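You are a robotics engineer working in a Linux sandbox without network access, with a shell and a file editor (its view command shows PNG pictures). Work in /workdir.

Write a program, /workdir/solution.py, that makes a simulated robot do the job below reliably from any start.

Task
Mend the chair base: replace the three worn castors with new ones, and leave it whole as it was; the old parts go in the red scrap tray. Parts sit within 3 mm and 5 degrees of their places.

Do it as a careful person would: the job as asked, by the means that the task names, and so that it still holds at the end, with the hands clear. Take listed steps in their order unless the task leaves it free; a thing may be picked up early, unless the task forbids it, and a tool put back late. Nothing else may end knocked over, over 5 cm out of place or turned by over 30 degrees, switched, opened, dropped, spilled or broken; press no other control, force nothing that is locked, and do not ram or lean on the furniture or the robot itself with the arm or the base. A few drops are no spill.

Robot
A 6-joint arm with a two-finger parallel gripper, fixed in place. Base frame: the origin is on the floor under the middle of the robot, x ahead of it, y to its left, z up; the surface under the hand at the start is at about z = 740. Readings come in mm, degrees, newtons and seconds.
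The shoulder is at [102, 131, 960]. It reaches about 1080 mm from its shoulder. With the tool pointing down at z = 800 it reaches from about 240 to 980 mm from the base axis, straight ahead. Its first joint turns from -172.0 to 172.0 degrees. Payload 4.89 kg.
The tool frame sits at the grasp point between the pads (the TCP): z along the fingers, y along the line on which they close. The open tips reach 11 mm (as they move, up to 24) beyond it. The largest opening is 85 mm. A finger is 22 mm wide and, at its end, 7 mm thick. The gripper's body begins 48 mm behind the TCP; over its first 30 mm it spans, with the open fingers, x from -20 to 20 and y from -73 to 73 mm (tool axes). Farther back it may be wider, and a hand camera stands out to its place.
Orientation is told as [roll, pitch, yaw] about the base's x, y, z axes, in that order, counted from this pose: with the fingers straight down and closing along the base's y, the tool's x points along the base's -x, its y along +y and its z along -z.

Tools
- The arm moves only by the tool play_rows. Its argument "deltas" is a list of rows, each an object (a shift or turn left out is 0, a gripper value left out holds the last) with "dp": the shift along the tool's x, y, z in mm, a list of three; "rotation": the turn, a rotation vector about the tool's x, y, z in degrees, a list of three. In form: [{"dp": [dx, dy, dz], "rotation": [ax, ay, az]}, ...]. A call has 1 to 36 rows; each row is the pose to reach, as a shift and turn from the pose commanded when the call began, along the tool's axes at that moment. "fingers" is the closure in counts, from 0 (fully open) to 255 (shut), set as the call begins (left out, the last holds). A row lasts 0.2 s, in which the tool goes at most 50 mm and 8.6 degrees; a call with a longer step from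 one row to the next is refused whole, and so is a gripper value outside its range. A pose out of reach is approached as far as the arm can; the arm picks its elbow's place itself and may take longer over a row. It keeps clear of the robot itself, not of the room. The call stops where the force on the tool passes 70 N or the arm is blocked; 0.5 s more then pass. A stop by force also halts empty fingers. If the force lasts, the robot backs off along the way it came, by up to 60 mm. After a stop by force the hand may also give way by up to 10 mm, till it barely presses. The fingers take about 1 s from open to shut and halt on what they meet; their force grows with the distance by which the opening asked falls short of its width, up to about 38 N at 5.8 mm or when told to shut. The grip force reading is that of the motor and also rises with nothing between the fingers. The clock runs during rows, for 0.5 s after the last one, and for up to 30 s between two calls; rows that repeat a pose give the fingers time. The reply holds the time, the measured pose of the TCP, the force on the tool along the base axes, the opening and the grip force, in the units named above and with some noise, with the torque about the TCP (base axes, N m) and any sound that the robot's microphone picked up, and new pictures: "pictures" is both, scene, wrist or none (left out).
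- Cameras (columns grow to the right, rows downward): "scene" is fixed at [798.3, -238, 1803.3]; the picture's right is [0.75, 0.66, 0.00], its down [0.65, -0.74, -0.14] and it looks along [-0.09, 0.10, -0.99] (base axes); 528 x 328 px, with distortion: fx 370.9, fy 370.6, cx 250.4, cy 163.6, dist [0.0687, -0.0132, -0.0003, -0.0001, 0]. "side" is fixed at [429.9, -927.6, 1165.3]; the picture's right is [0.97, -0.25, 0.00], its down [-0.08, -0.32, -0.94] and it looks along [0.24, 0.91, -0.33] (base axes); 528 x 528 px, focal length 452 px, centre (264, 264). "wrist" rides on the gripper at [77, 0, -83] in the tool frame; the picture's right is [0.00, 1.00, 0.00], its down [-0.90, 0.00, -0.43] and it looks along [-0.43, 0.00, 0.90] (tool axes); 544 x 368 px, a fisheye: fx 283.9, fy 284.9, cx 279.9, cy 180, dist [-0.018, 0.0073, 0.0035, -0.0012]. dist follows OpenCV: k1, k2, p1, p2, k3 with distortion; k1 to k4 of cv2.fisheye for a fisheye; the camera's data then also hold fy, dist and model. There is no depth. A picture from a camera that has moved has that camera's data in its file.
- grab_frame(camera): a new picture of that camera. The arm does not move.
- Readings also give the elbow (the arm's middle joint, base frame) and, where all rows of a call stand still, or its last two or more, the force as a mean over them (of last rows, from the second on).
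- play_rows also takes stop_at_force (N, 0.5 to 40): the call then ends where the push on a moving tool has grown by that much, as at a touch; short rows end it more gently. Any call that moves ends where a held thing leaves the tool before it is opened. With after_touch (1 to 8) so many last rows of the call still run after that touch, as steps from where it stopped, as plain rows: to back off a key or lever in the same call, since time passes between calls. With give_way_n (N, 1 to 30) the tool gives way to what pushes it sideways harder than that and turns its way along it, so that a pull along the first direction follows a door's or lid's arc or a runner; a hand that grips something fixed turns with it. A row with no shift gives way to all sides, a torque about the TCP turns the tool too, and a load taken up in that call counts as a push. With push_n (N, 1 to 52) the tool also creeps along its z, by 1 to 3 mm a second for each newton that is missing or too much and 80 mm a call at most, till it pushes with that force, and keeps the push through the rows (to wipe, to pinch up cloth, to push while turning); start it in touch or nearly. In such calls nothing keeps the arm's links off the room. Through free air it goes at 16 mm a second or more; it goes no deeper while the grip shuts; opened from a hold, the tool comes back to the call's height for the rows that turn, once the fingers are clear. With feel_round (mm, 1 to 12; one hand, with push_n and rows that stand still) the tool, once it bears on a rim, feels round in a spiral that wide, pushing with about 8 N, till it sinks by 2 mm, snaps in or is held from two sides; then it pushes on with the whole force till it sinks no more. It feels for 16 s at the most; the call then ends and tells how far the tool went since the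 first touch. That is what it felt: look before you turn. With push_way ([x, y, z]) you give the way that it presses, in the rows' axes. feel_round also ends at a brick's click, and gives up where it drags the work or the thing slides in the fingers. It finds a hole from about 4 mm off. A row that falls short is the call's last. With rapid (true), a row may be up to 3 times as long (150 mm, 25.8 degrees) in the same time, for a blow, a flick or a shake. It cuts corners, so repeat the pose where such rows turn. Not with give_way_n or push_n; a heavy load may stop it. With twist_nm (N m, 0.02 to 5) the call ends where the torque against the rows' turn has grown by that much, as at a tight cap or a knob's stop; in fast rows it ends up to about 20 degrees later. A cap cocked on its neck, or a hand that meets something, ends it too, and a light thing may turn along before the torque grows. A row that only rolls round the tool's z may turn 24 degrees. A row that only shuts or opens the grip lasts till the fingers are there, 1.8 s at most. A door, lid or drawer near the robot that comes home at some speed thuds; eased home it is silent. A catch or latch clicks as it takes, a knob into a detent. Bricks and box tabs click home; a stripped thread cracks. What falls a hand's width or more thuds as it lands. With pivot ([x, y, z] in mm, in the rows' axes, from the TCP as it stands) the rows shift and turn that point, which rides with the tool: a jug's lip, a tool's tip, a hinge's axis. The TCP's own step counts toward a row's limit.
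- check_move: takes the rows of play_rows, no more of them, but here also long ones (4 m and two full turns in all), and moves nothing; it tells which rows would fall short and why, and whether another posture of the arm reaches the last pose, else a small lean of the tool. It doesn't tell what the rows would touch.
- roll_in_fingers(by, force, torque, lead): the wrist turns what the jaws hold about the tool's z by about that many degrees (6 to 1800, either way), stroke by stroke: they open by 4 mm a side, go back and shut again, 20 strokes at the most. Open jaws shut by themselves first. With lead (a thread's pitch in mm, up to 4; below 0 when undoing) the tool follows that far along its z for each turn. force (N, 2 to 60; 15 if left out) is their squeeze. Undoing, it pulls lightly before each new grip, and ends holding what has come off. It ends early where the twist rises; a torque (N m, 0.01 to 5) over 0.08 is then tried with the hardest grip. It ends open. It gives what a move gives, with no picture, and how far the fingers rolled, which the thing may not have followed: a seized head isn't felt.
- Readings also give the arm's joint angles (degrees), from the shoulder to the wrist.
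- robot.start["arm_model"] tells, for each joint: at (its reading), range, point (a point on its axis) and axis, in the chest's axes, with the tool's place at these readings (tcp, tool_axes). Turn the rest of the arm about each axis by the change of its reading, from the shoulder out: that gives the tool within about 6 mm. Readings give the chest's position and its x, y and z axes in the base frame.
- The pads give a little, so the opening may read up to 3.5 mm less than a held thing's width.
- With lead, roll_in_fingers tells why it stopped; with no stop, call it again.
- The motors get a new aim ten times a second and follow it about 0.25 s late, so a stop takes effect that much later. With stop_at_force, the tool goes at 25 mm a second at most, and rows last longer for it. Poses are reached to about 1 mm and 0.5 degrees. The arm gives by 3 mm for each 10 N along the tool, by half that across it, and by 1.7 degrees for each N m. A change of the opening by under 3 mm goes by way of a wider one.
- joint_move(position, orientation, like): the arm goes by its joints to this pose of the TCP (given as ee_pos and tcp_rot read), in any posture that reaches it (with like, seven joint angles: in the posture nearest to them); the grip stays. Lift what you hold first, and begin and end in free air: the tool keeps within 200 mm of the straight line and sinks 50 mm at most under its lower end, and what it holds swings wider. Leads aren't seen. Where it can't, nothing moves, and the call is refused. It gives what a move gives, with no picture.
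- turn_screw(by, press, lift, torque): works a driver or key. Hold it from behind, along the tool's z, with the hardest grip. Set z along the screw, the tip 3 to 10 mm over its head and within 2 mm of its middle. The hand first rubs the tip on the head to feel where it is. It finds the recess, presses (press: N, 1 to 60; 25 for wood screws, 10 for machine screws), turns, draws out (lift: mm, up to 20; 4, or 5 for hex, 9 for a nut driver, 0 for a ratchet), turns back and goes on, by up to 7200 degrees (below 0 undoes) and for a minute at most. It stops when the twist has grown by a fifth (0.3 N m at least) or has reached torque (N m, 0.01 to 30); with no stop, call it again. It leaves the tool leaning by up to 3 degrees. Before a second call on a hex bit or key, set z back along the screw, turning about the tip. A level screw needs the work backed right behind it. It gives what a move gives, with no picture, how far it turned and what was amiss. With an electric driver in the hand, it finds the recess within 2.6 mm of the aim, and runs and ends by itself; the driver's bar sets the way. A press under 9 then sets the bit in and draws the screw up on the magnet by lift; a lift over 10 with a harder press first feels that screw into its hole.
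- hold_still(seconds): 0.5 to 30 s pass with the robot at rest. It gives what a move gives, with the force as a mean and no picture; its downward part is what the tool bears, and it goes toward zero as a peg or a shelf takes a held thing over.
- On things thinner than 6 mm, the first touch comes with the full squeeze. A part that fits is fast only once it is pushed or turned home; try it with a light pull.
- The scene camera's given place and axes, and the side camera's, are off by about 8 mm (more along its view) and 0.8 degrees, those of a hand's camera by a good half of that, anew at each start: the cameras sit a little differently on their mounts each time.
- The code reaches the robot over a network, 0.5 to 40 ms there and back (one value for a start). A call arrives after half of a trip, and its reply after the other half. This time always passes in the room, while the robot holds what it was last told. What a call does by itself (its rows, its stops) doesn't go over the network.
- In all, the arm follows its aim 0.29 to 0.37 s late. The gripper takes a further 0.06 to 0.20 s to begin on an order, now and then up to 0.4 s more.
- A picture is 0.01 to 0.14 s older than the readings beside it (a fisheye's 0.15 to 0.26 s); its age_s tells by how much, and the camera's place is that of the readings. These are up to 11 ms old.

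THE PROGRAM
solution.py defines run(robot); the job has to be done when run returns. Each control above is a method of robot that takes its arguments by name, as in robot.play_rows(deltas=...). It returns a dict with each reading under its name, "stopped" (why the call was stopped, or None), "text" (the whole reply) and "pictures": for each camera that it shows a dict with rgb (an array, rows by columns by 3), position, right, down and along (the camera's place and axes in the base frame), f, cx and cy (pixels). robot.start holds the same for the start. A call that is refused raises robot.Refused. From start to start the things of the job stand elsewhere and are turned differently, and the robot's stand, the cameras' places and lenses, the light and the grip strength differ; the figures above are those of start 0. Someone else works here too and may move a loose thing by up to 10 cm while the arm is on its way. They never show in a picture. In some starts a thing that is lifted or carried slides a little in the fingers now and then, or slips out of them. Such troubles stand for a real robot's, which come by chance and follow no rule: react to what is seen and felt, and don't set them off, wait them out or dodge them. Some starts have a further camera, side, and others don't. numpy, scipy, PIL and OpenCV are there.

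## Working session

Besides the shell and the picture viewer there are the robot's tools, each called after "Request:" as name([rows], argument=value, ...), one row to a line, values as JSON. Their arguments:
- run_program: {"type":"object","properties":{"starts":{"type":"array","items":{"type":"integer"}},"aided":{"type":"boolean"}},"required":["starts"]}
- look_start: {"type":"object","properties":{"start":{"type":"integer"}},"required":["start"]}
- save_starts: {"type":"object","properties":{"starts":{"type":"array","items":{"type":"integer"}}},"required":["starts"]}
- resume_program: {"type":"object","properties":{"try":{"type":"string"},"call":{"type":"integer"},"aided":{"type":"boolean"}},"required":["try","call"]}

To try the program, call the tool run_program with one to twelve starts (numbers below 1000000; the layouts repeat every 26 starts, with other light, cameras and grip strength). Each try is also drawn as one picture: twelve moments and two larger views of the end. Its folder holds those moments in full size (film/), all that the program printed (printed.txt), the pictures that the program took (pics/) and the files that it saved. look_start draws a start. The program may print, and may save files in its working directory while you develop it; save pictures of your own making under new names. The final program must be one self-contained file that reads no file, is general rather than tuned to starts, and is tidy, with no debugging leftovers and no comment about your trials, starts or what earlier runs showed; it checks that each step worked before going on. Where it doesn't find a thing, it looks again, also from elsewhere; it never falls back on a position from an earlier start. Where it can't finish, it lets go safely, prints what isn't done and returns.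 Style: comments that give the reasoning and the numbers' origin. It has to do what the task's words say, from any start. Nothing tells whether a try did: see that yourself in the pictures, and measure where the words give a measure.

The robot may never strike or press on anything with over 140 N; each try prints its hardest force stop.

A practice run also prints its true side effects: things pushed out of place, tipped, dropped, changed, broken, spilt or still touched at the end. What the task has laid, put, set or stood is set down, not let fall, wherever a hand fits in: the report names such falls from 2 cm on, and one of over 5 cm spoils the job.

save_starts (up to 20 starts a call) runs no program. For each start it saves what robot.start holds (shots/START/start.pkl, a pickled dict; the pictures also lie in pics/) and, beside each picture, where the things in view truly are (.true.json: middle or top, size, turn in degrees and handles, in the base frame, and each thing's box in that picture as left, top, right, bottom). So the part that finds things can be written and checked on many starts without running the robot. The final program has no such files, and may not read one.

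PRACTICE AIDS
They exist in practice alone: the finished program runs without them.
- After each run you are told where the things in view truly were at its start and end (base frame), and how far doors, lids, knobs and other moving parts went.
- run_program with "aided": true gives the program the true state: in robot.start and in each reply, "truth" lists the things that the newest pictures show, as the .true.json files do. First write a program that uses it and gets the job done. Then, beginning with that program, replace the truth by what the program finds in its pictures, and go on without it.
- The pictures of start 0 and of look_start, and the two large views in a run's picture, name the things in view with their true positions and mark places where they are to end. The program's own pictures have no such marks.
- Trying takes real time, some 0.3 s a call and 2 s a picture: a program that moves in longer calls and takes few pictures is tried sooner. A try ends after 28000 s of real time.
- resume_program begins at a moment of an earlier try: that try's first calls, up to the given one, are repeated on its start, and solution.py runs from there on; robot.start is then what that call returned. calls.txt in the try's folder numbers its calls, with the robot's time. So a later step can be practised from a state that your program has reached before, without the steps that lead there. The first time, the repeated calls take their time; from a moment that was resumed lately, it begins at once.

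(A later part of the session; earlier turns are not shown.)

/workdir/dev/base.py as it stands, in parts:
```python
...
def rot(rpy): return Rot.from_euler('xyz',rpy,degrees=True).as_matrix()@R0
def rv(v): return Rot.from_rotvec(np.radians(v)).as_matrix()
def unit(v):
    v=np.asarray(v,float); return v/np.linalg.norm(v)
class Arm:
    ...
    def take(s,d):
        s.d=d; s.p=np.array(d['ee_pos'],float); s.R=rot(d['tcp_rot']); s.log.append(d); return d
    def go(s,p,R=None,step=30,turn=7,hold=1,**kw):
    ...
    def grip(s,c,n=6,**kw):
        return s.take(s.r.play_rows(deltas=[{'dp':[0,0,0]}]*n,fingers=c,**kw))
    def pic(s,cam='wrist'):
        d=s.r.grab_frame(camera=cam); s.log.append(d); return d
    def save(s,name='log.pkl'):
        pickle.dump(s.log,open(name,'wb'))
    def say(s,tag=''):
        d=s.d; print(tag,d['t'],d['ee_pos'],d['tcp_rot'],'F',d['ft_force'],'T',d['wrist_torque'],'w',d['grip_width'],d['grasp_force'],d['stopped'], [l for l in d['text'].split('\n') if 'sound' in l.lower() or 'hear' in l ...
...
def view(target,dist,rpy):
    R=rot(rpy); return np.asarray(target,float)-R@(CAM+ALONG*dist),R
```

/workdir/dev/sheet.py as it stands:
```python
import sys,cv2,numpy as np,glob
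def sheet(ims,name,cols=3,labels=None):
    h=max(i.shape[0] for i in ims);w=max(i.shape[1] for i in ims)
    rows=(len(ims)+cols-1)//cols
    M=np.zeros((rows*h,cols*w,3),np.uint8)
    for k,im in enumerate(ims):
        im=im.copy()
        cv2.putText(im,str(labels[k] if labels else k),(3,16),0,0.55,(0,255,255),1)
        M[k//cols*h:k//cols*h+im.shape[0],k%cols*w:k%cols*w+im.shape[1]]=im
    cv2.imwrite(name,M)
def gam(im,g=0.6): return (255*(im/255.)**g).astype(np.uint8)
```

View /workdir/dev/a.png

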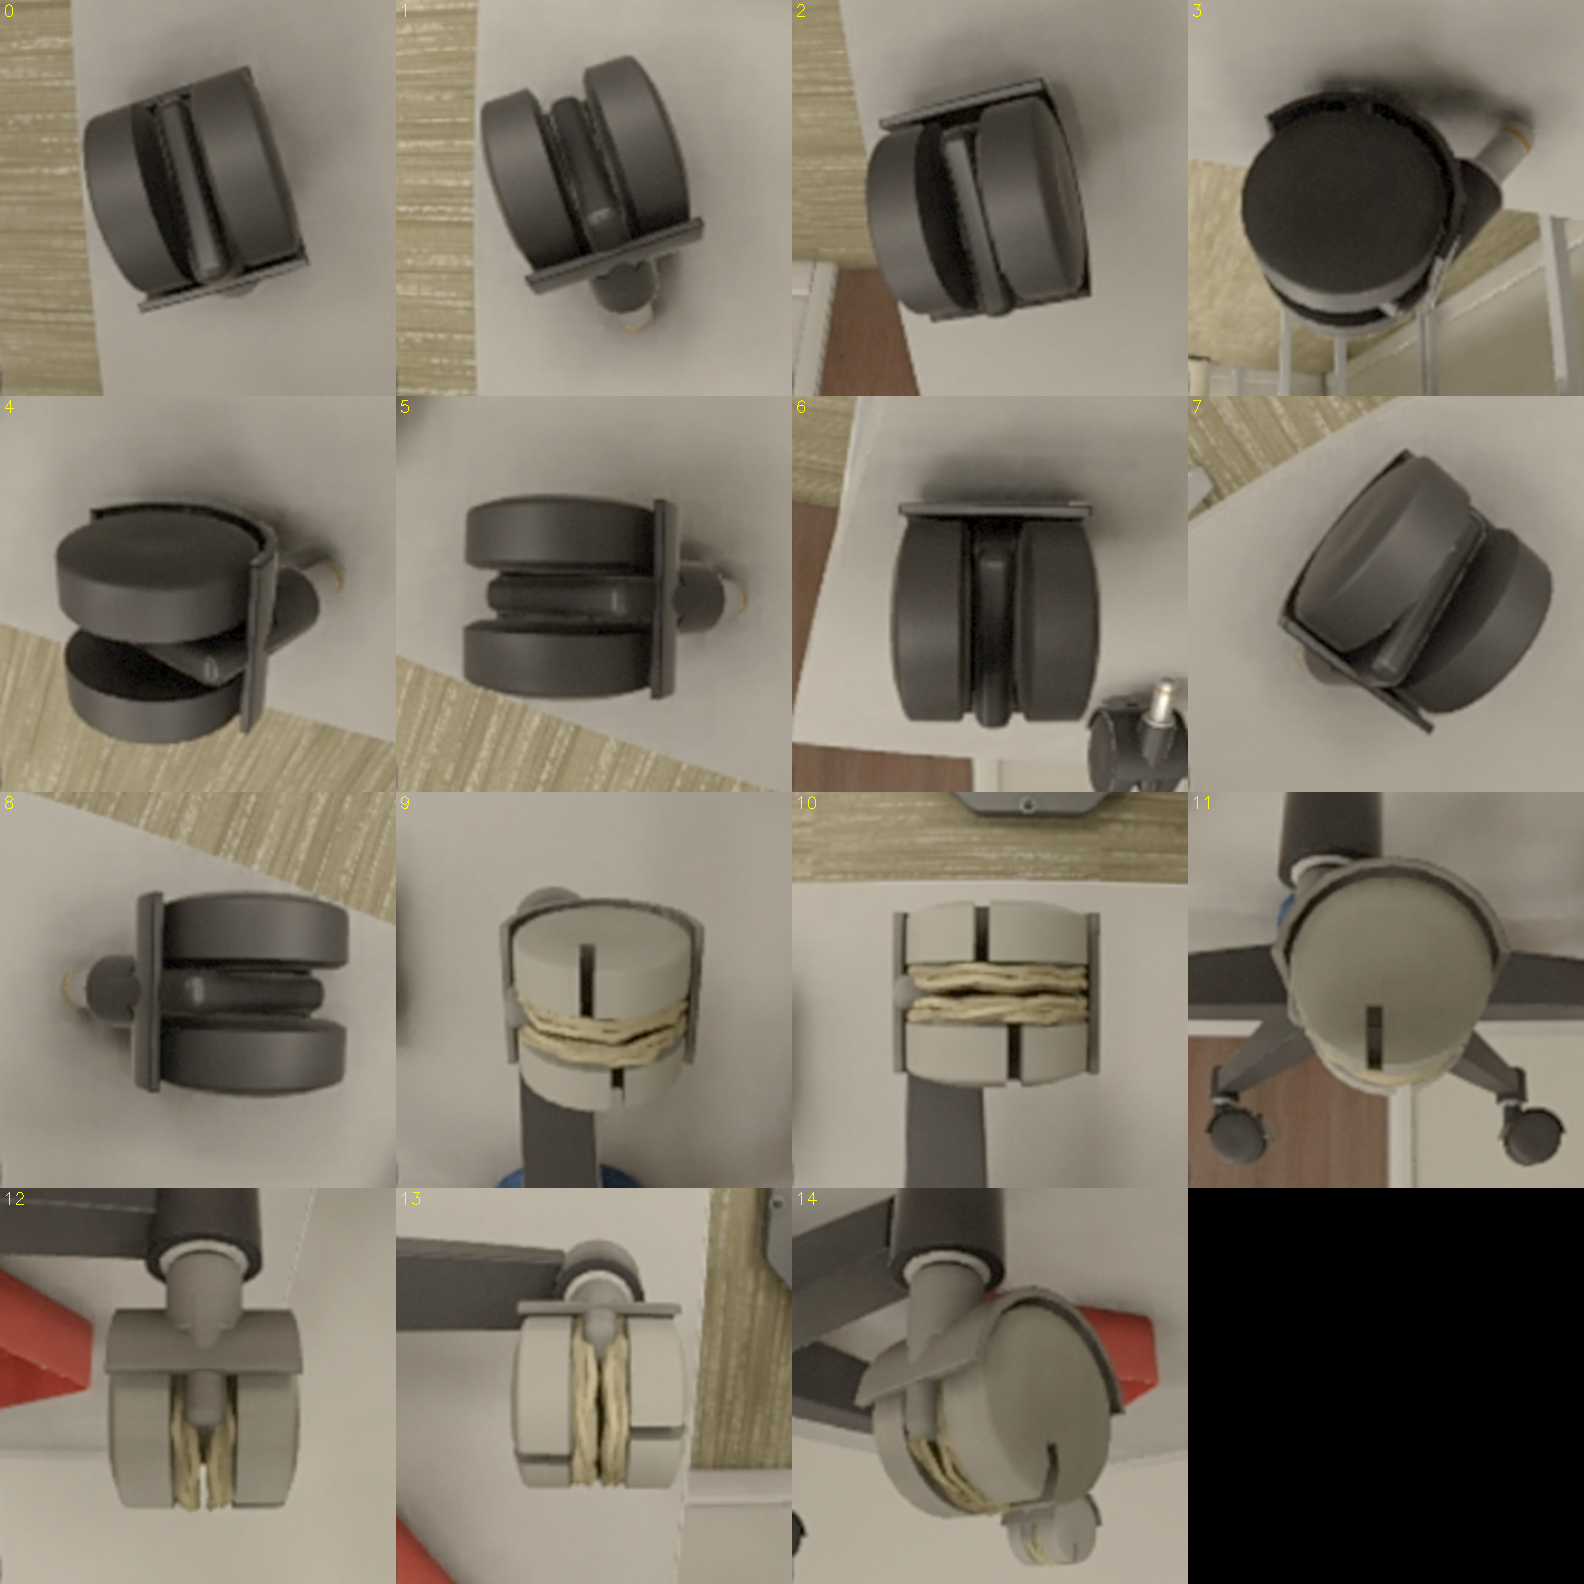

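View /workdir/dev/b.png

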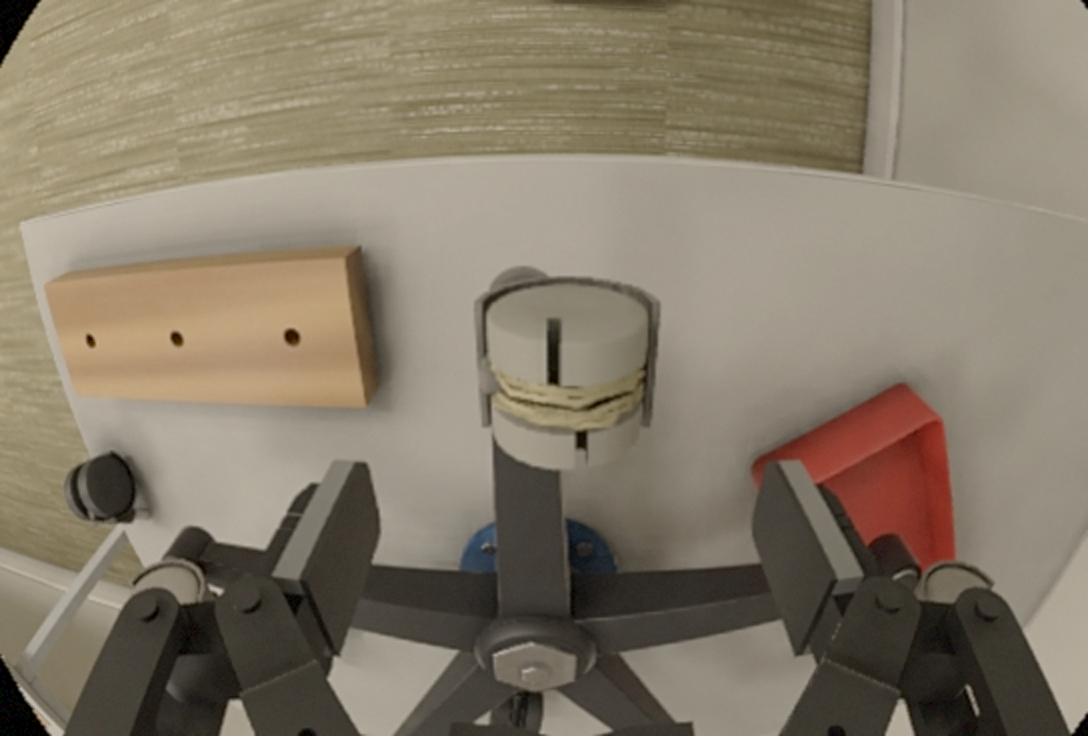

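```bash
cd /workdir; cat dev/base.py > solution.py; cat >> solution.py <<'E'
def tr(d,near):
    T=[t for t in d['truth'] if 'castor' in t['name']] if isinstance(d['truth'],list) else d['truth']
    T=sorted(T,key=lambda t:np.linalg.norm(np.array(t['centre'])-near))
    t=T[0]; print('   truth',t['name'],t['centre'],t['yaw'],t['tilt'])
def run(robot):
    a=Arm(robot)
    R=rot([0,0,90])
    g=np.array([515,-73,878.])
    a.go(g+[0,0,100],R); a.go(g,R,hold=2);a.go(g,R,hold=2); a.say('at'); 
    a.grip(255,8,pictures='wrist'); a.say('grip'); print(a.d['text']); tr(a.d,g)
    for k in range(16):
        a.take(robot.play_rows(deltas=[{'dp':[0,0,-3]}]*3)); a.say('pull%d'%k)
    d=a.pic(); tr(d,g); a.pic('side')
    a.go(g+[0,0,60],R); d=a.pic(); tr(d,g)
    a.go(g+[0,45,60],R); d=a.pic(); tr(d,g); a.pic('side')
    a.go(g+[0,0,30],R,hold=2); a.go(g+[0,0,30],R,hold=2); d=a.pic(); tr(d,g)
    for k in range(22):
        a.take(robot.play_rows(deltas=[{'dp':[0,0,2]}]*3)); a.say('push%d'%k)
        if a.d['ft_force'][2]>55: break
    d=a.pic(); tr(d,g)
    a.grip(0,8); a.say('open'); a.go(g+[0,0,100],R); d=a.pic(); tr(d,g)
    a.save()
E
```

```text
(no output)
```

Request:
run_program(starts=[0], aided=true)

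```text
start 0: the program ran to its end; ended at 69 s after 56 calls; force stops 0; side effects: none; picture: runs/005_start0/film.png
truly, at the start (base frame, mm): castor middle [929.0, -111.0, 762.0], turned -11.0 degrees; castor middle [691.0, -449.0, 762.0], turned 19.0 degrees; castor middle [949.0, -208.0, 862.0], turned -90.0 degrees; castor middle [949.0, 74.0, 862.0], turned -90.0 degrees; castor middle [843.0, -303.0, 762.0], turned -170.0 degrees; worn castor middle [515.0, -67.0, 862.0], turned -90.0 degrees; worn castor middle [681.0, -295.0, 862.0], turned -90.0 degrees; worn castor middle [681.0, 161.0, 862.0], turned -90.0 degrees; scrap tray top [741.0, 182.0, 744.0], turned -150.0 degrees; red scrap tray middle [741.0, 182.0, 765.0], turned -150.0 degrees; castor rack middle [550.0, -310.0, 754.0], turned 0.0 degrees
truly, at the end (base frame, mm): castor middle [929.0, -111.0, 762.0], turned -11.0 degrees; castor middle [691.0, -449.0, 762.0], turned 19.0 degrees; castor middle [949.0, -208.0, 862.0], turned -90.0 degrees; castor middle [949.0, 74.0, 862.0], turned -90.0 degrees; castor middle [843.0, -303.0, 762.0], turned -170.0 degrees; worn castor middle [515.0, -67.0, 862.0], turned -90.0 degrees; worn castor middle [681.0, -295.0, 862.0], turned -90.0 degrees; worn castor middle [681.0, 161.0, 862.0], turned -90.0 degrees; scrap tray top [741.0, 182.0, 744.0], turned -150.0 degrees; castor rack middle [550.0, -310.0, 754.0], turned 0.0 degrees; red scrap tray middle [741.0, 182.0, 765.0], turned -150.0 degrees
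.03, -0.01, 0.0] w 45.6 36.8 None []
push2 39.1 [515.4, -73.4, 902.0] [0.0, 0.0, 89.8] F [0.4, 0.0, -0.9] T [0.03, -0.01, 0.01] w 45.6 37.1 None []
push3 40.4 [514.8, -74.0, 899.6] [0.0, 0.0, 89.8] F [-0.6, -0.1, -0.9] T [-0.03, 0.0, 0.02] w 45.6 37.1 None []
push4 41.7 [514.8, -73.9, 897.5] [0.0, -0.1, 89.9] F [1.4, 1.4, -0.7] T [0.05, -0.01, -0.03] w 45.6 37.1 None []
push5 42.9 [514.9, -73.7, 895.2] [0.0, -0.2, 89.9] F [1.0, 1.5, 0.0] T [0.11, -0.03, 0.01] w 45.6 36.7 None []
push6 44.2 [515.0, -73.3, 893.3] [0.0, 0.0, 89.8] F [0.8, 0.9, -1.5] T [0.01, -0.02, -0.03] w 45.6 36.5 None []
push7 45.5 [514.9, -73.6, 891.1] [0.0, 0.0, 89.8] F [0.0, -0.4, -0.2] T [-0.01, 0.02, 0.04] w 45.6 36.7 None []
push8 46.7 [515.1, -73.5, 889.6] [0.0, 0.0, 89.8] F [0.4, 0.5, 0.0] T [0.01, 0.0, -0.02] w 45.6 37.4 None []
push9 48.0 [514.9, -73.3, 887.4] [0.0, 0.0, 89.8] F [0.2, -0.1, -0.2] T [-0.01, -0.03, 0.01] w 45.6 37.4 None []
push10 49.3 [515.1, -73.3, 886.0] [0.0, 0.0, 89.8] F [-0.4, 0.1, -0.7] T [0.03, 0.0, 0.01] w 45.6 36.9 None []
push11 50.5 [515.1, -73.5, 883.6] [0.0, 0.0, 89.8] F [-0.1, 0.0, -0.7] T [0.02, 0.01, -0.02] w 45.6 37.0 None []
push12 51.8 [514.9, -73.2, 881.5] [0.0, 0.0, 89.8] F [-0.4, 0.1, -0.6] T [0.0, 0.0, 0.01] w 45.6 36.9 None []
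push13 53.1 [514.9, -73.4, 879.6] [0.0, 0.0, 89.8] F [0.4, -0.2, -0.3] T [-0.01, 0.0, -0.03] w 45.6 37.0 None []
push14 54.4 [515.0, -73.1, 878.6] [0.0, 0.0, 89.8] F [0.2, 1.9, 2.3] T [-0.02, -0.02, -0.01] w 45.6 36.9 None ['heard: snap']
push15 55.6 [515.0, -73.1, 878.6] [0.0, 0.0, 89.9] F [1.3, 2.7, 8.2] T [-0.06, 0.06, 0.0] w 45.6 36.8 None []
push16 56.9 [515.0, -73.1, 878.6] [0.0, 0.1, 89.9] F [-2.1, 2.1, 12.9] T [0.03, 0.07, -0.03] w 45.6 36.9 None []
push17 58.2 [515.0, -73.1, 878.6] [0.1, 0.1, 89.9] F [-2.8, 2.5, 16.2] T [0.01, 0.12, 0.01] w 45.6 37.1 None []
push18 59.4 [515.0, -73.2, 878.6] [0.0, 0.1, 89.9] F [-2.0, 4.3, 20.7] T [-0.01, 0.17, -0.01] w 45.6 37.3 None []
push19 60.7 [515.0, -73.2, 878.6] [0.0, 0.1, 89.9] F [-3.4, 4.8, 25.9] T [0.03, 0.21, 0.02] w 45.6 36.9 None []
push20 62.0 [515.0, -73.2, 878.5] [-0.2, 0.1, 89.9] F [-5.5, 5.4, 33.0] T [0.05, 0.21, 0.01] w 45.6 36.8 None []
push21 63.2 [515.0, -73.3, 877.0] [-0.2, 0.0, 89.9] F [-4.9, 4.9, 34.5] T [0.11, 0.2, 0.06] w 45.6 37.4 None []
   truth worn castor [515.0, -67.0, 862.0] -90.0 0
open 67.0 [515.0, -73.4, 877.0] [-0.1, 0.0, 89.9] F [0.4, 0.1, -0.3] T [0.02, 0.03, 0.01] w 85.4 0.0 None []
   truth worn castor [515.0, -67.0, 862.0] -90.0 0
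```

```bash
cd /workdir; head -42 runs/005_start0/printed.txt | cut -c1-150; python3 - <<'E'
import sys; sys.path.insert(0,'dev')
from sheet import *
fs=sorted(glob.glob('runs/005_start0/pics/*wrist.png'))
ims=[gam(cv2.imread(f)) for f in fs]
ims=[cv2.resize(i[120:368,140:420],None,fx=1.8,fy=1.8,interpolation=cv2.INTER_CUBIC) for i in ims]
fs=sorted(glob.glob('runs/005_start0/pics/*side.png'))
s=[cv2.resize(gam(cv2.imread(f))[160:310,130:300],None,fx=2.9,fy=2.9,interpolation=cv2.INTER_CUBIC) for f in fs[1:2]]
sheet(ims[1:6]+s,'dev/a.png',3)
E
```

```text
at 6.7 [514.5, -73.0, 878.4] [0.1, 0.0, 90.1] F [-0.1, 0.5, 0.6] T [-0.01, -0.03, 0.03] w 85.3 0.1 None []
grip 9.7 [514.9, -73.1, 878.8] [-0.1, 0.0, 89.8] F [-1.0, 0.1, 3.6] T [-0.05, 0.05, -0.01] w 45.6 36.7 None []
t: 9.7
ee_pos: [514.9, -73.1, 878.8]
tcp_rot: [-0.1, 0.0, 89.8]
ft_force: [-1.0, 0.1, 3.6]
mean force: [0.18, 0.14, 1.64]
wrist_torque: [-0.05, 0.05, -0.01]
grip_width: 45.6
grasp_force: 36.7
joint angles: [-26.0, 6.6, 0.0, 125.3, 132.0, 90.0, -115.8]
elbow: [105.3, -16.4, 1382.0]
joints allow a turn about the tool's z of: [290.0, -60.0]
chest position: [0.1, 0.1, 959.9]
chest axes: [[1.0, 0.0, 0.0], [0.0, 1.0, 0.0], [0.0, 0.0, 1.0]]
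   truth worn castor [515.0, -67.0, 862.0] -90.0 0
pull0 11.0 [514.9, -73.1, 878.8] [-0.1, 0.0, 89.8] F [0.0, -0.6, -6.1] T [0.04, -0.01, -0.01] w 45.6 37.4 None []
pull1 12.3 [514.8, -72.7, 883.7] [-0.1, 0.1, 89.8] F [0.7, 0.2, -1.0] T [-0.04, -0.01, 0.04] w 45.6 36.7 None ['heard: pop']
pull2 13.6 [514.4, -73.1, 886.5] [-0.2, 0.0, 89.9] F [1.3, 1.0, -0.3] T [0.07, -0.07, 0.03] w 45.6 36.8 None []
pull3 14.8 [514.6, -73.0, 889.6] [-0.1, 0.0, 89.8] F [-0.1, 0.5, -1.6] T [-0.02, -0.01, -0.01] w 45.6 37.2 None []
pull4 16.1 [514.5, -73.2, 892.6] [-0.1, 0.0, 89.8] F [-0.2, -0.2, -0.7] T [0.01, -0.03, -0.02] w 45.6 36.6 None []
pull5 17.4 [514.6, -73.2, 895.7] [-0.1, 0.0, 89.8] F [-0.4, -0.1, 0.6] T [0.04, -0.04, 0.0] w 45.6 36.9 None []
pull6 18.6 [514.6, -73.2, 899.1] [-0.1, 0.0, 89.8] F [-0.2, 0.1, -0.2] T [0.01, 0.0, 0.01] w 45.6 36.7 None []
pull7 19.9 [514.5, -73.2, 901.7] [-0.1, 0.0, 89.8] F [0.0, -0.5, -0.4] T [0.01, -0.01, 0.03] w 45.6 37.4 None []
pull8 21.2 [514.7, -73.3, 904.7] [-0.1, 0.0, 89.8] F [-2.1, -0.1, -0.4] T [-0.03, 0.04, 0.04] w 45.6 36.6 None []
pull9 22.4 [514.6, -73.2, 907.7] [-0.1, 0.0, 89.8] F [0.1, 0.0, -1.3] T [0.01, 0.01, 0.02] w 45.6 36.5 None []
pull10 23.7 [514.6, -73.1, 910.5] [-0.1, 0.0, 89.8] F [-0.8, 0.6, -0.8] T [0.0, -0.03, 0.01] w 45.6 36.9 None []
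pull11 25.0 [515.4, -72.6, 914.1] [-0.1, 0.0, 89.8] F [-0.2, 1.0, -1.2] T [-0.01, 0.01, 0.02] w 45.6 36.6 None []
pull12 26.3 [514.5, -72.9, 916.7] [-0.1, 0.0, 89.8] F [0.1, -0.3, -1.0] T [0.02, 0.05, -0.01] w 45.6 36.9 None []
pull13 27.5 [514.8, -73.0, 919.9] [-0.1, 0.0, 89.8] F [0.0, 0.1, -0.8] T [-0.03, -0.02, 0.0] w 45.6 37.1 None []
pull14 28.8 [514.6, -72.8, 923.3] [-0.1, 0.0, 89.8] F [0.7, -0.9, -0.7] T [-0.02, 0.01, 0.0] w 45.6 36.6 None []
pull15 30.1 [514.6, -72.8, 926.2] [-0.1, 0.0, 89.8] F [0.5, 0.3, -1.1] T [-0.03, -0.03, -0.01] w 45.6 36.8 None []
   truth worn castor [515.0, -67.0, 909.0] -90.0 0
   truth worn castor [515.0, -67.0, 922.0] -90.0 0
   truth worn castor [515.0, -22.0, 921.0] -90.0 0
   truth worn castor [515.0, -67.0, 891.0] -90.0 0
push0 36.6 [515.5, -73.3, 905.5] [0.0, 0.0, 89.8] F [0.4, -0.4, -0.4] T [0.02, -0.03, 0.0] w 45.6 36.6 None []
push1 37.9 [515.4, -73.3, 903.2] [0.0, 0.0, 89.8] F [-0.6, 0.0, -1.1] T [0.03, -0.01, 0.0] w 45.6 36.8 None []
push2 39.1 [515.4, -73.4, 902.0] [0.0, 0.0, 89.8] F [0.4, 0.0, -0.9] T [0.03, -0.01, 0.01] w 45.6 37.1 None []
push3 40.4 [514.8, -74.0, 899.6] [0.0, 0.0, 89.8] F [-0.6, -0.1, -0.9] T [-0.03, 0.0, 0.02] w 45.6 37.1 None []
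push4 41.7 [514.8, -73.9, 897.5] [0.0, -0.1, 89.9] F [1.4, 1.4, -0.7] T [0.05, -0.01, -0.03] w 45.6 37.1 None []
push5 42.9 [514.9, -73.7, 895.2] [0.0, -0.2, 89.9] F [1.0, 1.5, 0.0] T [0.11, -0.03, 0.01] w 45.6 36.7 None []
```

View /workdir/dev/a.png

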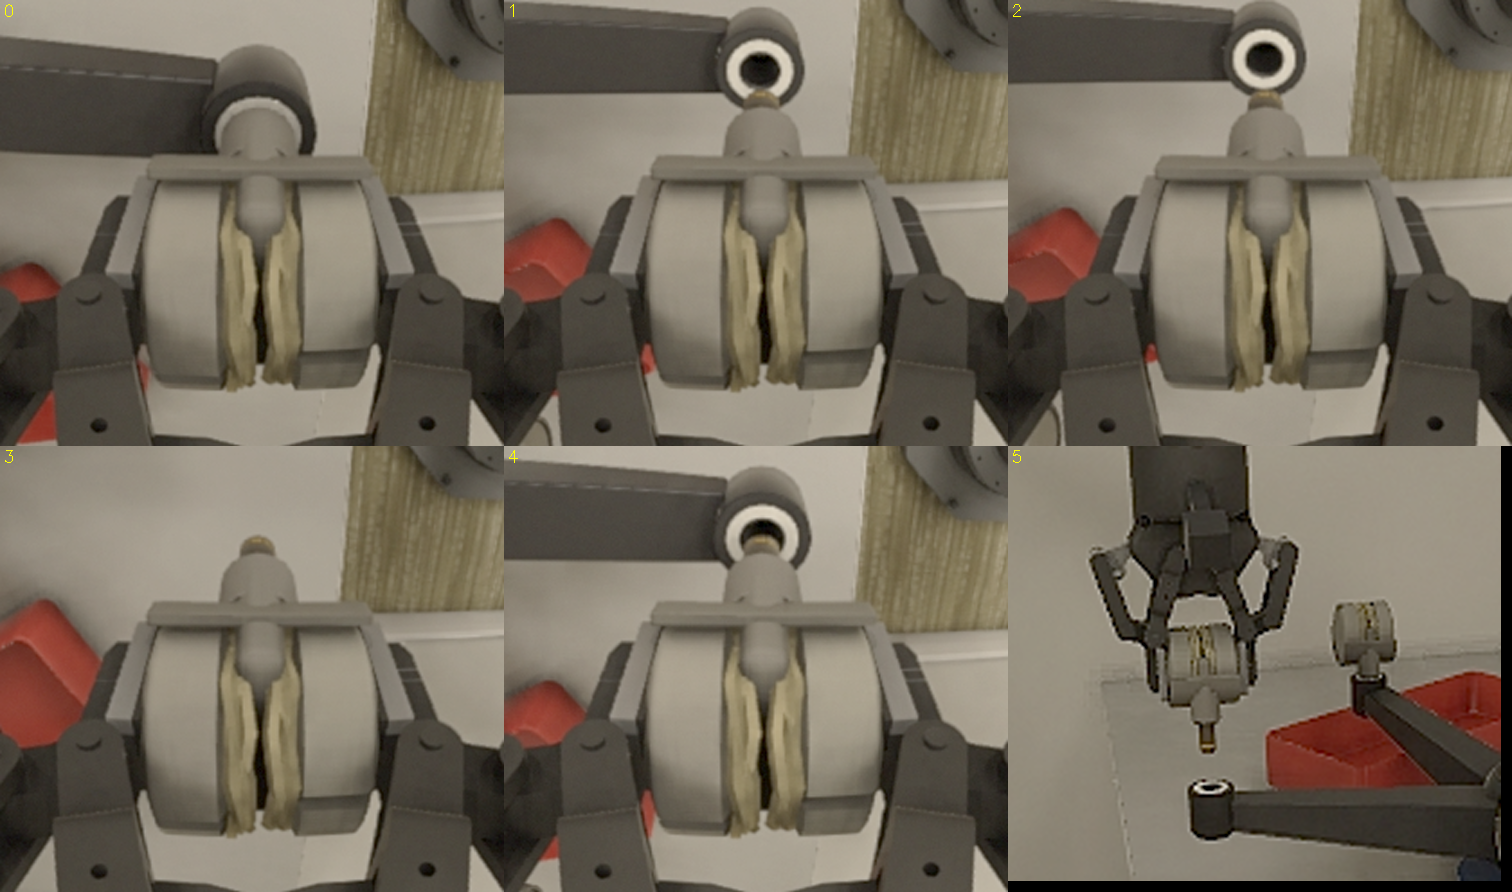

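```bash
cd /workdir; cat dev/base.py > solution.py; cat >> solution.py <<'E'
def tr(d,near):
    T=[t for t in d['truth'] if 'castor' in t['name']]
    T=sorted(T,key=lambda t:np.linalg.norm(np.array(t['centre'])-near))
    t=T[0]; print('   truth',t['name'],t['centre'],t['yaw'],t['tilt'])
def run(robot):
    a=Arm(robot)
    def snap(tag,cam='wrist'):
        d=a.pic(cam); d['tag']=tag; d['ee_pos']=a.d['ee_pos']; d['tcp_rot']=a.d['tcp_rot']; d['grip_width']=a.d['grip_width']; return d
    # gripper portraits
    P=[510,-620,960]
    a.go([510,-500,1050]); 
    for yaw,fs in [(-14.5,[0]),(75.5,[0,40,80,120,180,255]),(-104.5,[0])]:
        a.go([510,-560,1000],rot([0,0,0])); a.go(P,rot([0,0,yaw]),hold=3)
        for f in fs:
            a.grip(f,6); a.say('f%d'%f); snap('grip','side'); snap('gripw')
    a.go([510,-560,1000],rot([0,0,0])); a.go([510,-620,860],rot([0,0,-14.5]),hold=3); snap('grip','side')
    a.go([510,-560,1050],rot([0,0,0]))
    # survey
    for t,d,rpy in [([755,-80,800],420,[0,25,0]),([755,-80,800],330,[0,25,90]),([755,-80,800],330,[0,25,-90]),([755,-80,800],330,[0,-20,0]),([755,-80,800],330,[0,-20,60]),([755,-80,800],330,[0,-20,-60]),([755,-80,800],330,[0,0,0]),([755,-80,800],330,[0,0,140]),
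                    ([550,-310,768],250,[0,25,0]),([550,-310,768],250,[0,0,90]),([550,-310,768],250,[0,0,-90]),([741,182,768],300,[0,25,0]),([741,182,768],300,[0,0,-90]),([741,182,768],300,[0,0,90]),([843,-303,768],230,[0,-20,30]),([843,-303,768],230,[0,0,90]),([843,-303,768],230,[0,0,-40])]:
        p,R=view(t,d,rpy)
        a.go(a.p*[1,1,0]+[0,0,1050]); a.go(a.p*[.5,.5,0]+p*[.5,.5,0]+[0,0,1050],rot([0,0,0])); a.go([p[0],p[1],max(p[2],1050)],R); a.go(p,R,hold=3); a.say(rpy); snap('survey')
    a.go(a.p*[1,1,0]+[0,0,1050]); a.go([600,-100,1050],rot([0,0,0]))
    R=rot([0,0,90])
    g=np.array([515,-80,878.])
    a.go(g+[0,0,100],R); a.go(g,R,hold=2);a.go(g,R,hold=2); a.say('at'); 
    a.grip(255,8); a.say('grip')
    for k in range(4):
        a.take(robot.play_rows(deltas=[{'rotation':[0,0,5]}]*3)); a.say('turn%d'%k)
    tr(a.pic(),g)
    a.go(a.p+[0,0,50]); a.say('out'); R=rot([0,0,0])
    a.go(g+[0,0,50],R,hold=2); tr(a.pic(),g); a.go(g+[0,0,30],R,hold=2); a.go(g+[0,0,30],R,hold=2); 
    a.go(g+[0,0,-5],R,step=3,stop_at_force=15); a.say('in'); print(a.d['text']); tr(a.pic(),g)
    for k in range(4):
        a.take(robot.play_rows(deltas=[{'rotation':[0,0,5]}]*3)); a.say('turn%d'%k)
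    tr(a.pic(),g)
    a.grip(0,6); a.go(a.p+[0,0,100]); tr(a.pic(),g)
    a.save()
E
```

```text
(no output)
```

Request:
run_program(starts=[0], aided=true)

```text
start 0: the program ran to its end; ended at 242 s after 146 calls; force stops 0; side effects: none; picture: runs/006_start0/film.png
truly, at the start (base frame, mm): castor middle [929.0, -111.0, 762.0], turned -11.0 degrees; castor middle [691.0, -449.0, 762.0], turned 19.0 degrees; castor middle [949.0, -208.0, 862.0], turned -90.0 degrees; castor middle [949.0, 74.0, 862.0], turned -90.0 degrees; castor middle [843.0, -303.0, 762.0], turned -170.0 degrees; worn castor middle [515.0, -67.0, 862.0], turned -90.0 degrees; worn castor middle [681.0, -295.0, 862.0], turned -90.0 degrees; worn castor middle [681.0, 161.0, 862.0], turned -90.0 degrees; scrap tray top [741.0, 182.0, 744.0], turned -150.0 degrees; red scrap tray middle [741.0, 182.0, 765.0], turned -150.0 degrees; castor rack middle [550.0, -310.0, 754.0], turned 0.0 degrees
truly, at the end (base frame, mm): castor middle [929.0, -111.0, 762.0], turned -11.0 degrees; castor middle [691.0, -449.0, 762.0], turned 19.0 degrees; castor middle [949.0, -208.0, 862.0], turned -90.0 degrees; castor middle [949.0, 74.0, 862.0], turned -90.0 degrees; castor middle [843.0, -303.0, 762.0], turned -170.0 degrees; worn castor middle [594.0, -152.0, 769.0], turned -30.0 degrees; worn castor middle [681.0, -295.0, 862.0], turned -90.0 degrees; worn castor middle [681.0, 161.0, 862.0], turned -90.0 degrees; scrap tray top [741.0, 182.0, 744.0], turned -150.0 degrees; castor rack middle [550.0, -310.0, 754.0], turned 0.0 degrees; red scrap tray middle [741.0, 182.0, 765.0], turned -150.0 degrees
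0.7, 0.2] T [0.0, -0.03, -0.01] w 85.1 0.1 None []
[0, 0, -40] 204.4 [826.3, -288.6, 892.0] [-0.1, 0.0, -39.8] F [0.5, 0.3, -0.5] T [0.0, 0.02, 0.03] w 85.1 0.1 None []
at 215.9 [515.1, -80.3, 878.2] [0.0, 0.1, 89.8] F [-0.5, 0.3, -0.2] T [-0.03, 0.03, 0.0] w 85.1 0.0 None []
grip 219.0 [515.0, -80.3, 878.3] [0.0, 0.1, 89.8] F [-0.3, 0.1, 0.6] T [0.0, 0.0, 0.01] w 46.0 36.7 None []
turn0 220.3 [515.0, -80.3, 878.1] [0.0, 0.2, 84.8] F [0.1, -0.1, -0.1] T [-0.03, 0.0, 0.0] w 46.0 36.3 None ['heard: pop']
turn1 221.5 [515.4, -80.3, 878.1] [-0.1, 0.2, 79.8] F [0.9, -0.3, -0.2] T [0.02, -0.04, 0.01] w 46.0 37.0 None []
turn2 222.8 [516.0, -80.3, 878.2] [0.0, 0.2, 75.2] F [4.0, -2.4, -0.1] T [0.07, 0.11, 0.29] w 46.0 36.5 None ['heard: snap']
turn3 224.1 [516.5, -80.3, 878.2] [0.0, 0.2, 70.0] F [1.8, -0.5, 0.8] T [0.07, 0.02, -0.01] w 46.2 36.8 None []
   truth worn castor [521.0, -68.0, 862.0] -109.0 0
out 225.4 [515.1, -79.5, 928.6] [-0.1, 0.3, 70.0] F [0.1, -0.2, -0.3] T [-0.01, -0.02, 0.01] w 46.2 36.8 None ['heard: pop']
   truth worn castor [528.0, -80.0, 911.0] -179.0 0
in 233.1 [514.9, -80.4, 900.0] [0.1, 0.0, 0.2] F [0.2, -0.7, 0.8] T [0.02, -0.05, -0.03] w 46.2 37.3 stopped in row 7: the force on the tool changed by as much as was asked; the commanded pose now lies on the row's line, as far along as the tool got []
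t: 233.1
ee_pos: [514.9, -80.4, 900.0]
tcp_rot: [0.1, 0.0, 0.2]
ft_force: [0.2, -0.7, 0.8]
wrist_torque: [0.02, -0.05, -0.03]
grip_width: 46.2
grasp_force: 37.3
joint angles: [-26.9, 4.5, 0.0, 123.5, 128.0, 89.9, -27.1]
elbow: [90.7, -8.8, 1385.1]
joints allow a turn about the tool's z of: [200.0, -140.0]
chest position: [0.1, 0.1, 959.9]
chest axes: [[1.0, 0.0, 0.0], [0.0, 1.0, 0.0], [0.0, 0.0, 1.0]]
stopped in row 7: the force on the tool changed by as much as was asked; the commanded pose now lies on the row's line, as far along as the tool got
   truth worn castor [528.0, -80.0, 884.0] -179.0 0
turn0 234.4 [515.4, -79.8, 900.1] [0.1, 0.0, -5.1] F [1.1, 0.6, -0.1] T [0.04, -0.02, -0.02] w 46.2 36.9 None []
turn1 235.6 [515.4, -79.8, 900.1] [0.1, 0.0, -10.1] F [-0.1, 0.5, 0.4] T [0.0, 0.02, 0.0] w 46.2 37.4 None []
turn2 236.9 [515.3, -79.8, 900.1] [0.1, 0.1, -14.9] F [0.4, -0.4, -0.1] T [0.01, 0.01, -0.02] w 46.2 37.2 None []
turn3 238.2 [515.3, -79.8, 900.1] [0.1, 0.1, -19.8] F [0.9, 0.6, 0.9] T [-0.02, 0.03, 0.02] w 46.2 37.1 None []
   truth worn castor [528.0, -84.0, 884.0] 161.0 0
   truth worn castor [594.0, -152.0, 769.0] -30.0 88
```

```bash
cd /workdir; grep '^f' runs/006_start0/printed.txt | cut -c1-130; cat > dev/geo0.py <<'E'
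import sys; sys.path.insert(0,'/workdir/dev')
from base import *
from sheet import *
def project(c,P):
    M=np.array([c['right'],c['down'],c['along']]); q=(np.asarray(P,float)-c['position'])@M.T
    x=q[...,0]/q[...,2]; y=q[...,1]/q[...,2]
    if c.get('model')=='fisheye':
        r=np.hypot(q[...,0],q[...,1])+1e-9; t=np.arctan2(r,q[...,2]); k=c['dist']; t2=t*t
        td=t*(1+t2*(k[0]+t2*(k[1]+t2*(k[2]+t2*k[3])))); x=td*q[...,0]/r; y=td*q[...,1]/r
    elif 'dist' in c:
        k1,k2,p1,p2,k3=c['dist']; r2=x*x+y*y; s=1+r2*(k1+r2*(k2+r2*k3))
        x,y=x*s+2*p1*x*y+p2*(r2+2*x*x), y*s+p1*(r2+2*y*y)+2*p2*x*y
    return np.stack([c['f']*x+c['cx'],c.get('fy',c['f'])*y+c['cy']],-1)
E
python3 - <<'E'
import sys; sys.path.insert(0,'dev')
from geo0 import *
L=pickle.load(open('runs/006_start0/log.pkl','rb'))
G=[d for d in L if d.get('tag')=='grip']
ims=[]
for k in (0,1,4,6):
    d=G[k]; c=d['pictures']['side']; R=rot(d['tcp_rot']); p=np.array(d['ee_pos'])
    ax=0 if k==0 else 1
    s=2.4
    u,v=np.meshgrid(np.arange(-130,130,1/s),np.arange(-280,50,1/s))
    P=p+u[...,None]*R[:,ax]+v[...,None]*R[:,2]
    uv=project(c,P).astype(np.float32)
    im=cv2.remap(gam(c['rgb'][:,:,::-1],0.5),uv[...,0],uv[...,1],cv2.INTER_CUBIC)
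    for x in range(-120,130,20):
        for z in range(-280,50,20):
            cv2.circle(im,(int((x+130)*s),int((z+280)*s)),1,(0,0,255) if x==0 or z%100==0 else (0,255,255),-1)
    ims.append(im)
sheet(ims,'dev/a.png',2)
E
```

```text
f0 9.5 [509.7, -619.8, 959.3] [0.1, 0.1, -14.3] F [-0.6, -0.5, 0.0] T [0.0, -0.02, 0.01] w 85.3 0.1 None []
f0 16.4 [511.1, -620.5, 961.4] [0.3, -0.3, 75.6] F [0.5, 0.0, -0.2] T [0.04, -0.02, -0.01] w 85.3 0.0 None []
f40 18.7 [511.1, -620.5, 961.4] [0.3, -0.3, 75.6] F [-0.3, -0.2, 1.1] T [-0.03, -0.01, 0.01] w 72.2 0.1 None []
f80 20.8 [511.1, -620.5, 961.4] [0.3, -0.3, 75.6] F [-0.7, -0.3, -0.7] T [-0.02, 0.03, -0.01] w 58.3 0.1 None []
f120 23.1 [511.1, -620.5, 961.4] [0.3, -0.3, 75.6] F [0.7, -0.2, -0.3] T [0.0, 0.01, -0.03] w 45.1 0.1 None []
f180 25.3 [511.1, -620.5, 961.4] [0.3, -0.3, 75.6] F [-0.5, 0.6, -0.1] T [-0.02, -0.01, 0.05] w 25.1 0.1 None []
f255 27.6 [511.1, -620.5, 961.4] [0.3, -0.3, 75.6] F [0.0, 0.9, -0.9] T [0.03, -0.01, 0.01] w 0.0 28.0 None []
f0 37.9 [510.0, -620.2, 959.6] [-0.4, 0.2, -104.6] F [0.2, -0.3, 0.2] T [-0.02, 0.02, -0.02] w 85.1 0.0 None []
ft_force: [0.2, -0.7, 0.8]
```

View /workdir/dev/a.png

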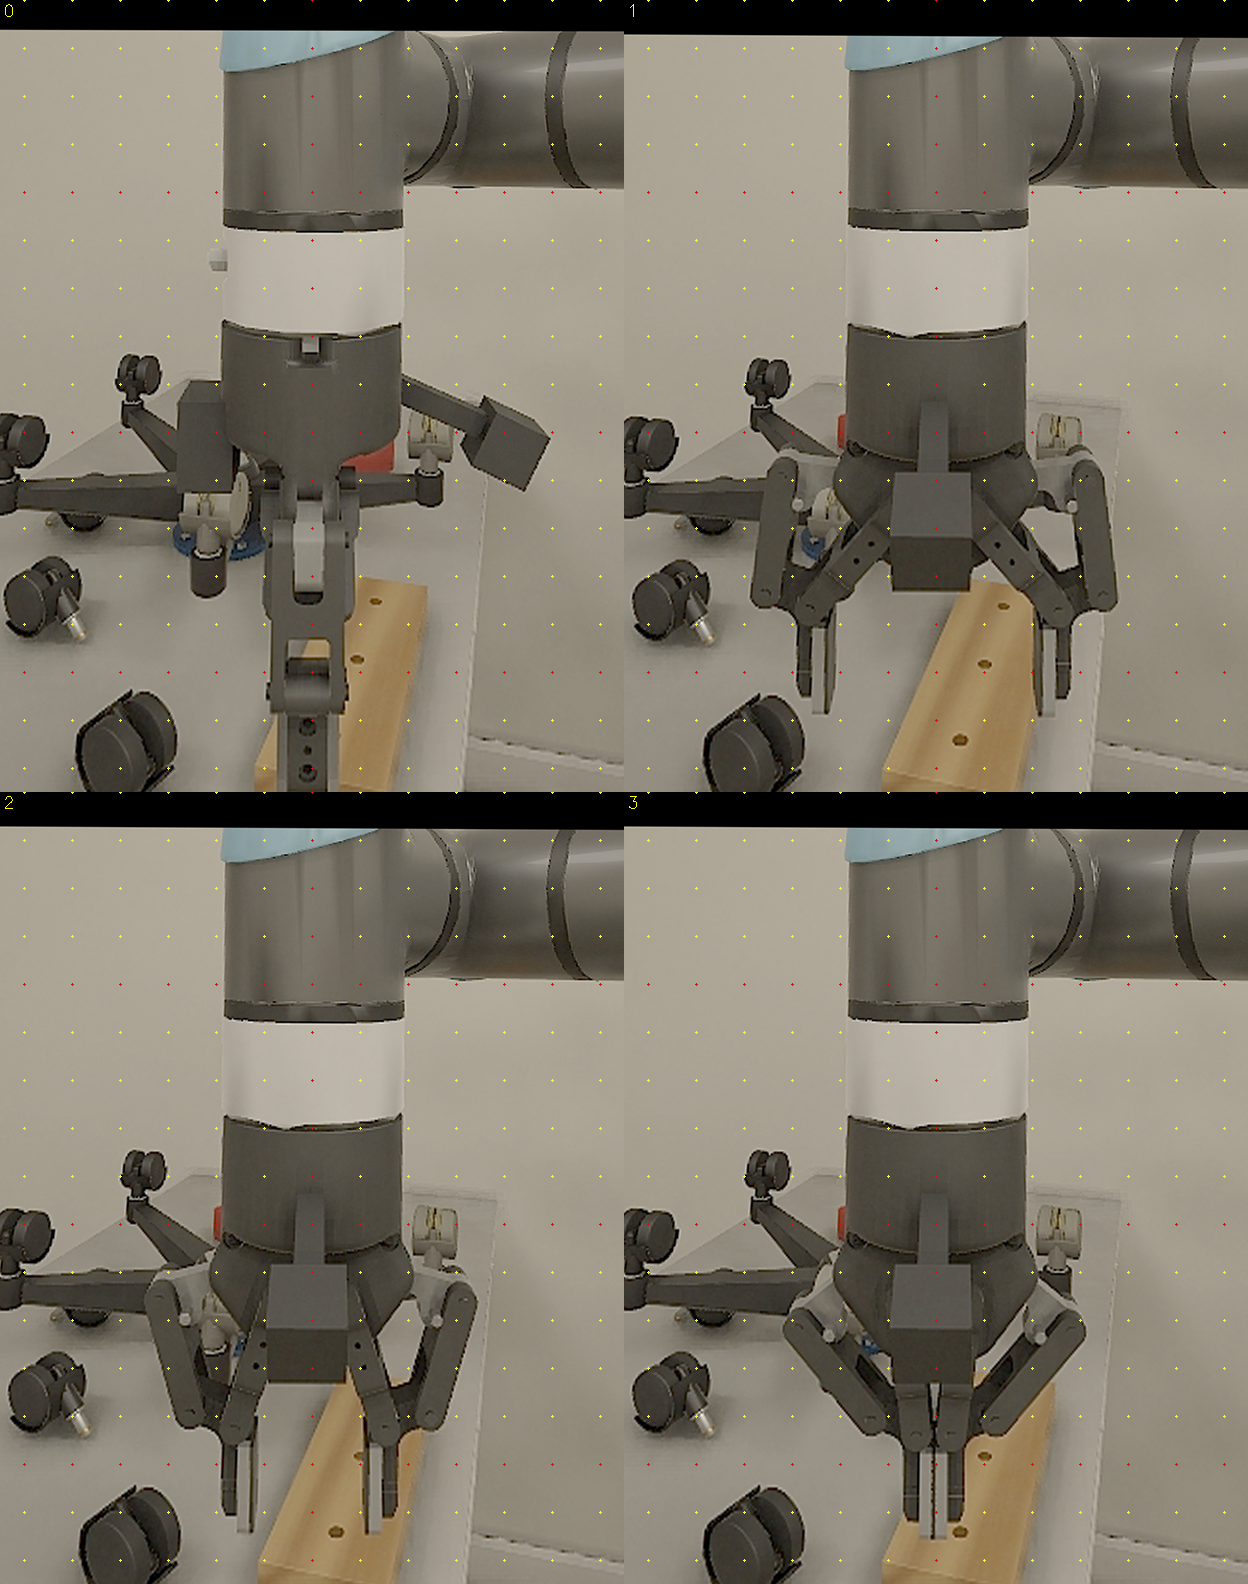

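```bash
cd /workdir; cat >> dev/geo0.py <<'E'
def rays(c,uv):
    uv=np.asarray(uv,float); x=(uv[...,0]-c['cx'])/c['f']; y=(uv[...,1]-c['cy'])/c.get('fy',c['f'])
    td=np.hypot(x,y)+1e-12; t=td.copy(); k=c['dist']
    for _ in range(6):
        t2=t*t; t=td/(1+t2*(k[0]+t2*(k[1]+t2*(k[2]+t2*k[3]))))
    q=np.stack([np.sin(t)*x/td,np.sin(t)*y/td,np.cos(t)],-1)
    return q@np.array([c['right'],c['down'],c['along']])
def corr(c,x):
    M=np.array([c['right'],c['down'],c['along']]); U,_,V=np.linalg.svd(M); M=U@V
    c=dict(c); c['position']=c['position']+M.T@x[:3]; M=rv(x[3:6]).T@M
    c['right'],c['down'],c['along']=M; return c
def wpics(run):
    L=pickle.load(open(f'/workdir/runs/{run}/log.pkl','rb'))
    return [d['pictures']['wrist'] for d in L[1:] if 'wrist' in d.get('pictures',{}) and d.get('tag','survey')=='survey']
E
cat > dev/cal0.py <<'E'
from geo0 import *
from scipy.optimize import least_squares
C=wpics('004_start0')+wpics('006_start0')[:17]
sift=cv2.SIFT_create(contrastThreshold=0.01)
F=[]
for c in C:
    g=gam(cv2.cvtColor(c['rgb'],cv2.COLOR_RGB2GRAY)); m=np.full(g.shape,255,np.uint8); m[280:]=0; m[225:,:200]=0; m[225:,365:]=0
    k,d=sift.detectAndCompute(g,m); F.append((np.array([p.pt for p in k]),d))
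M=[]
for i in range(len(C)):
    for j in range(i):
        b=C[i]['position']-C[j]['position']
        if np.linalg.norm(b)<30: continue
        ms=cv2.BFMatcher().knnMatch(F[i][1],F[j][1],k=2)
        ms=[m for m,n in ms if m.distance<0.7*n.distance]
        if len(ms)<6: continue
        a=F[i][0][[m.queryIdx for m in ms]]; e=F[j][0][[m.trainIdx for m in ms]]
        ra=rays(C[i],a); rb=rays(C[j],e); n=np.cross(unit(b),ra); r=(n*rb).sum(1)/np.linalg.norm(n,axis=1)
        ok=abs(r)<0.04
        if ok.sum()>5: M.append((i,j,a[ok],e[ok]))
print(len(M),sum(len(m[2]) for m in M))
def res(x):
    K=[corr(c,x) for c in C]; o=[]
    for i,j,a,e in M:
        b=unit(K[i]['position']-K[j]['position']); ra=rays(K[i],a); rb=rays(K[j],e); n=np.cross(b,ra)
        o.append(284*(n*rb).sum(1)/np.sqrt((n*n).sum(1)+(np.cross(b,rb)**2).sum(1)))
    return np.concatenate(o)
s=least_squares(res,np.zeros(6),loss='cauchy',f_scale=1); s=least_squares(res,s.x,loss='cauchy',f_scale=.3)
print(s.x.round(2),np.median(abs(res(np.zeros(6)))),np.median(abs(s.fun)),np.sqrt(np.diag(np.linalg.inv(s.jac.T@s.jac)))*.3)
np.save('cal0.npy',s.x)
E
cd dev; python3 cal0.py
```

```text
187 9166
[-0.77 -0.09 -0.85 -0.09  0.   -0.21] 0.4444040984693844 0.22499201935013613 [0.08638265 0.06927479 0.14191238 0.00426042 0.00408318 0.00451407]
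```

```bash
cd /workdir/dev; cat > rect.py <<'E'
from geo0 import *
x0=np.load('/workdir/dev/cal0.npy')
def rect(c,o,U,V,ur,vr,s,grid=10,g=0.5):
    u,v=np.meshgrid(np.arange(ur[0],ur[1],1/s),np.arange(vr[0],vr[1],1/s))
    P=np.array(o)+u[...,None]*np.array(U)+v[...,None]*np.array(V)
    uv=project(c,P).astype(np.float32)
    im=cv2.remap(gam(c['rgb'][:,:,::-1],g),uv[...,0],uv[...,1],cv2.INTER_CUBIC)
    for x in range(int(np.ceil(ur[0]/grid))*grid,ur[1],grid):
        for z in range(int(np.ceil(vr[0]/grid))*grid,vr[1],grid):
            cv2.circle(im,(int((x-ur[0])*s),int((z-vr[0])*s)),1,(0,0,255) if x==0 or z==0 else (0,255,255),-1)
    return im
E
python3 - <<'E'
from rect import *
A=[corr(c,x0) for c in wpics('004_start0')]; B=[corr(c,x0) for c in wpics('006_start0')]; D=[corr(c,x0) for c in wpics('005_start0')]
ims=[]
ims.append(rect(A[12],[493,-67,879],[0,-1,0],[0,0,-1],(-40,40),(-35,45),6))
y=np.radians(19); X=np.array([np.cos(y),np.sin(y),0]); Y=np.array([-np.sin(y),np.cos(y),0])
t=np.radians(42.4); xc=X*np.cos(t)+np.array([0,0,1])*np.sin(t); zc=np.cross(xc,Y)
o=np.array([691,-449,762.])+16.5*zc; print(o)
ims.append(rect(A[3],o+22*Y,xc,-zc,(-40,40),(-35,45),6))
ims.append(rect(A[3],o,xc,-zc,(-40,40),(-15,65),6))
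ims.append(rect(A[11],[515,-67,879],[0,-1,0],[1,0,0],(-40,40),(-40,40),6))
ims.append(rect(A[13],[515,-79,879],[1,0,0],[0,0,-1],(-40,40),(-15,65),6))
ims.append(rect(D[4],[515,-80,842],[1,0,0],[0,-1,0],(-20,20),(-20,20),12,5))
sheet(ims,'a.png',3)
E
```

```text
[ 680.48017035 -452.62226783  774.18451312]
```

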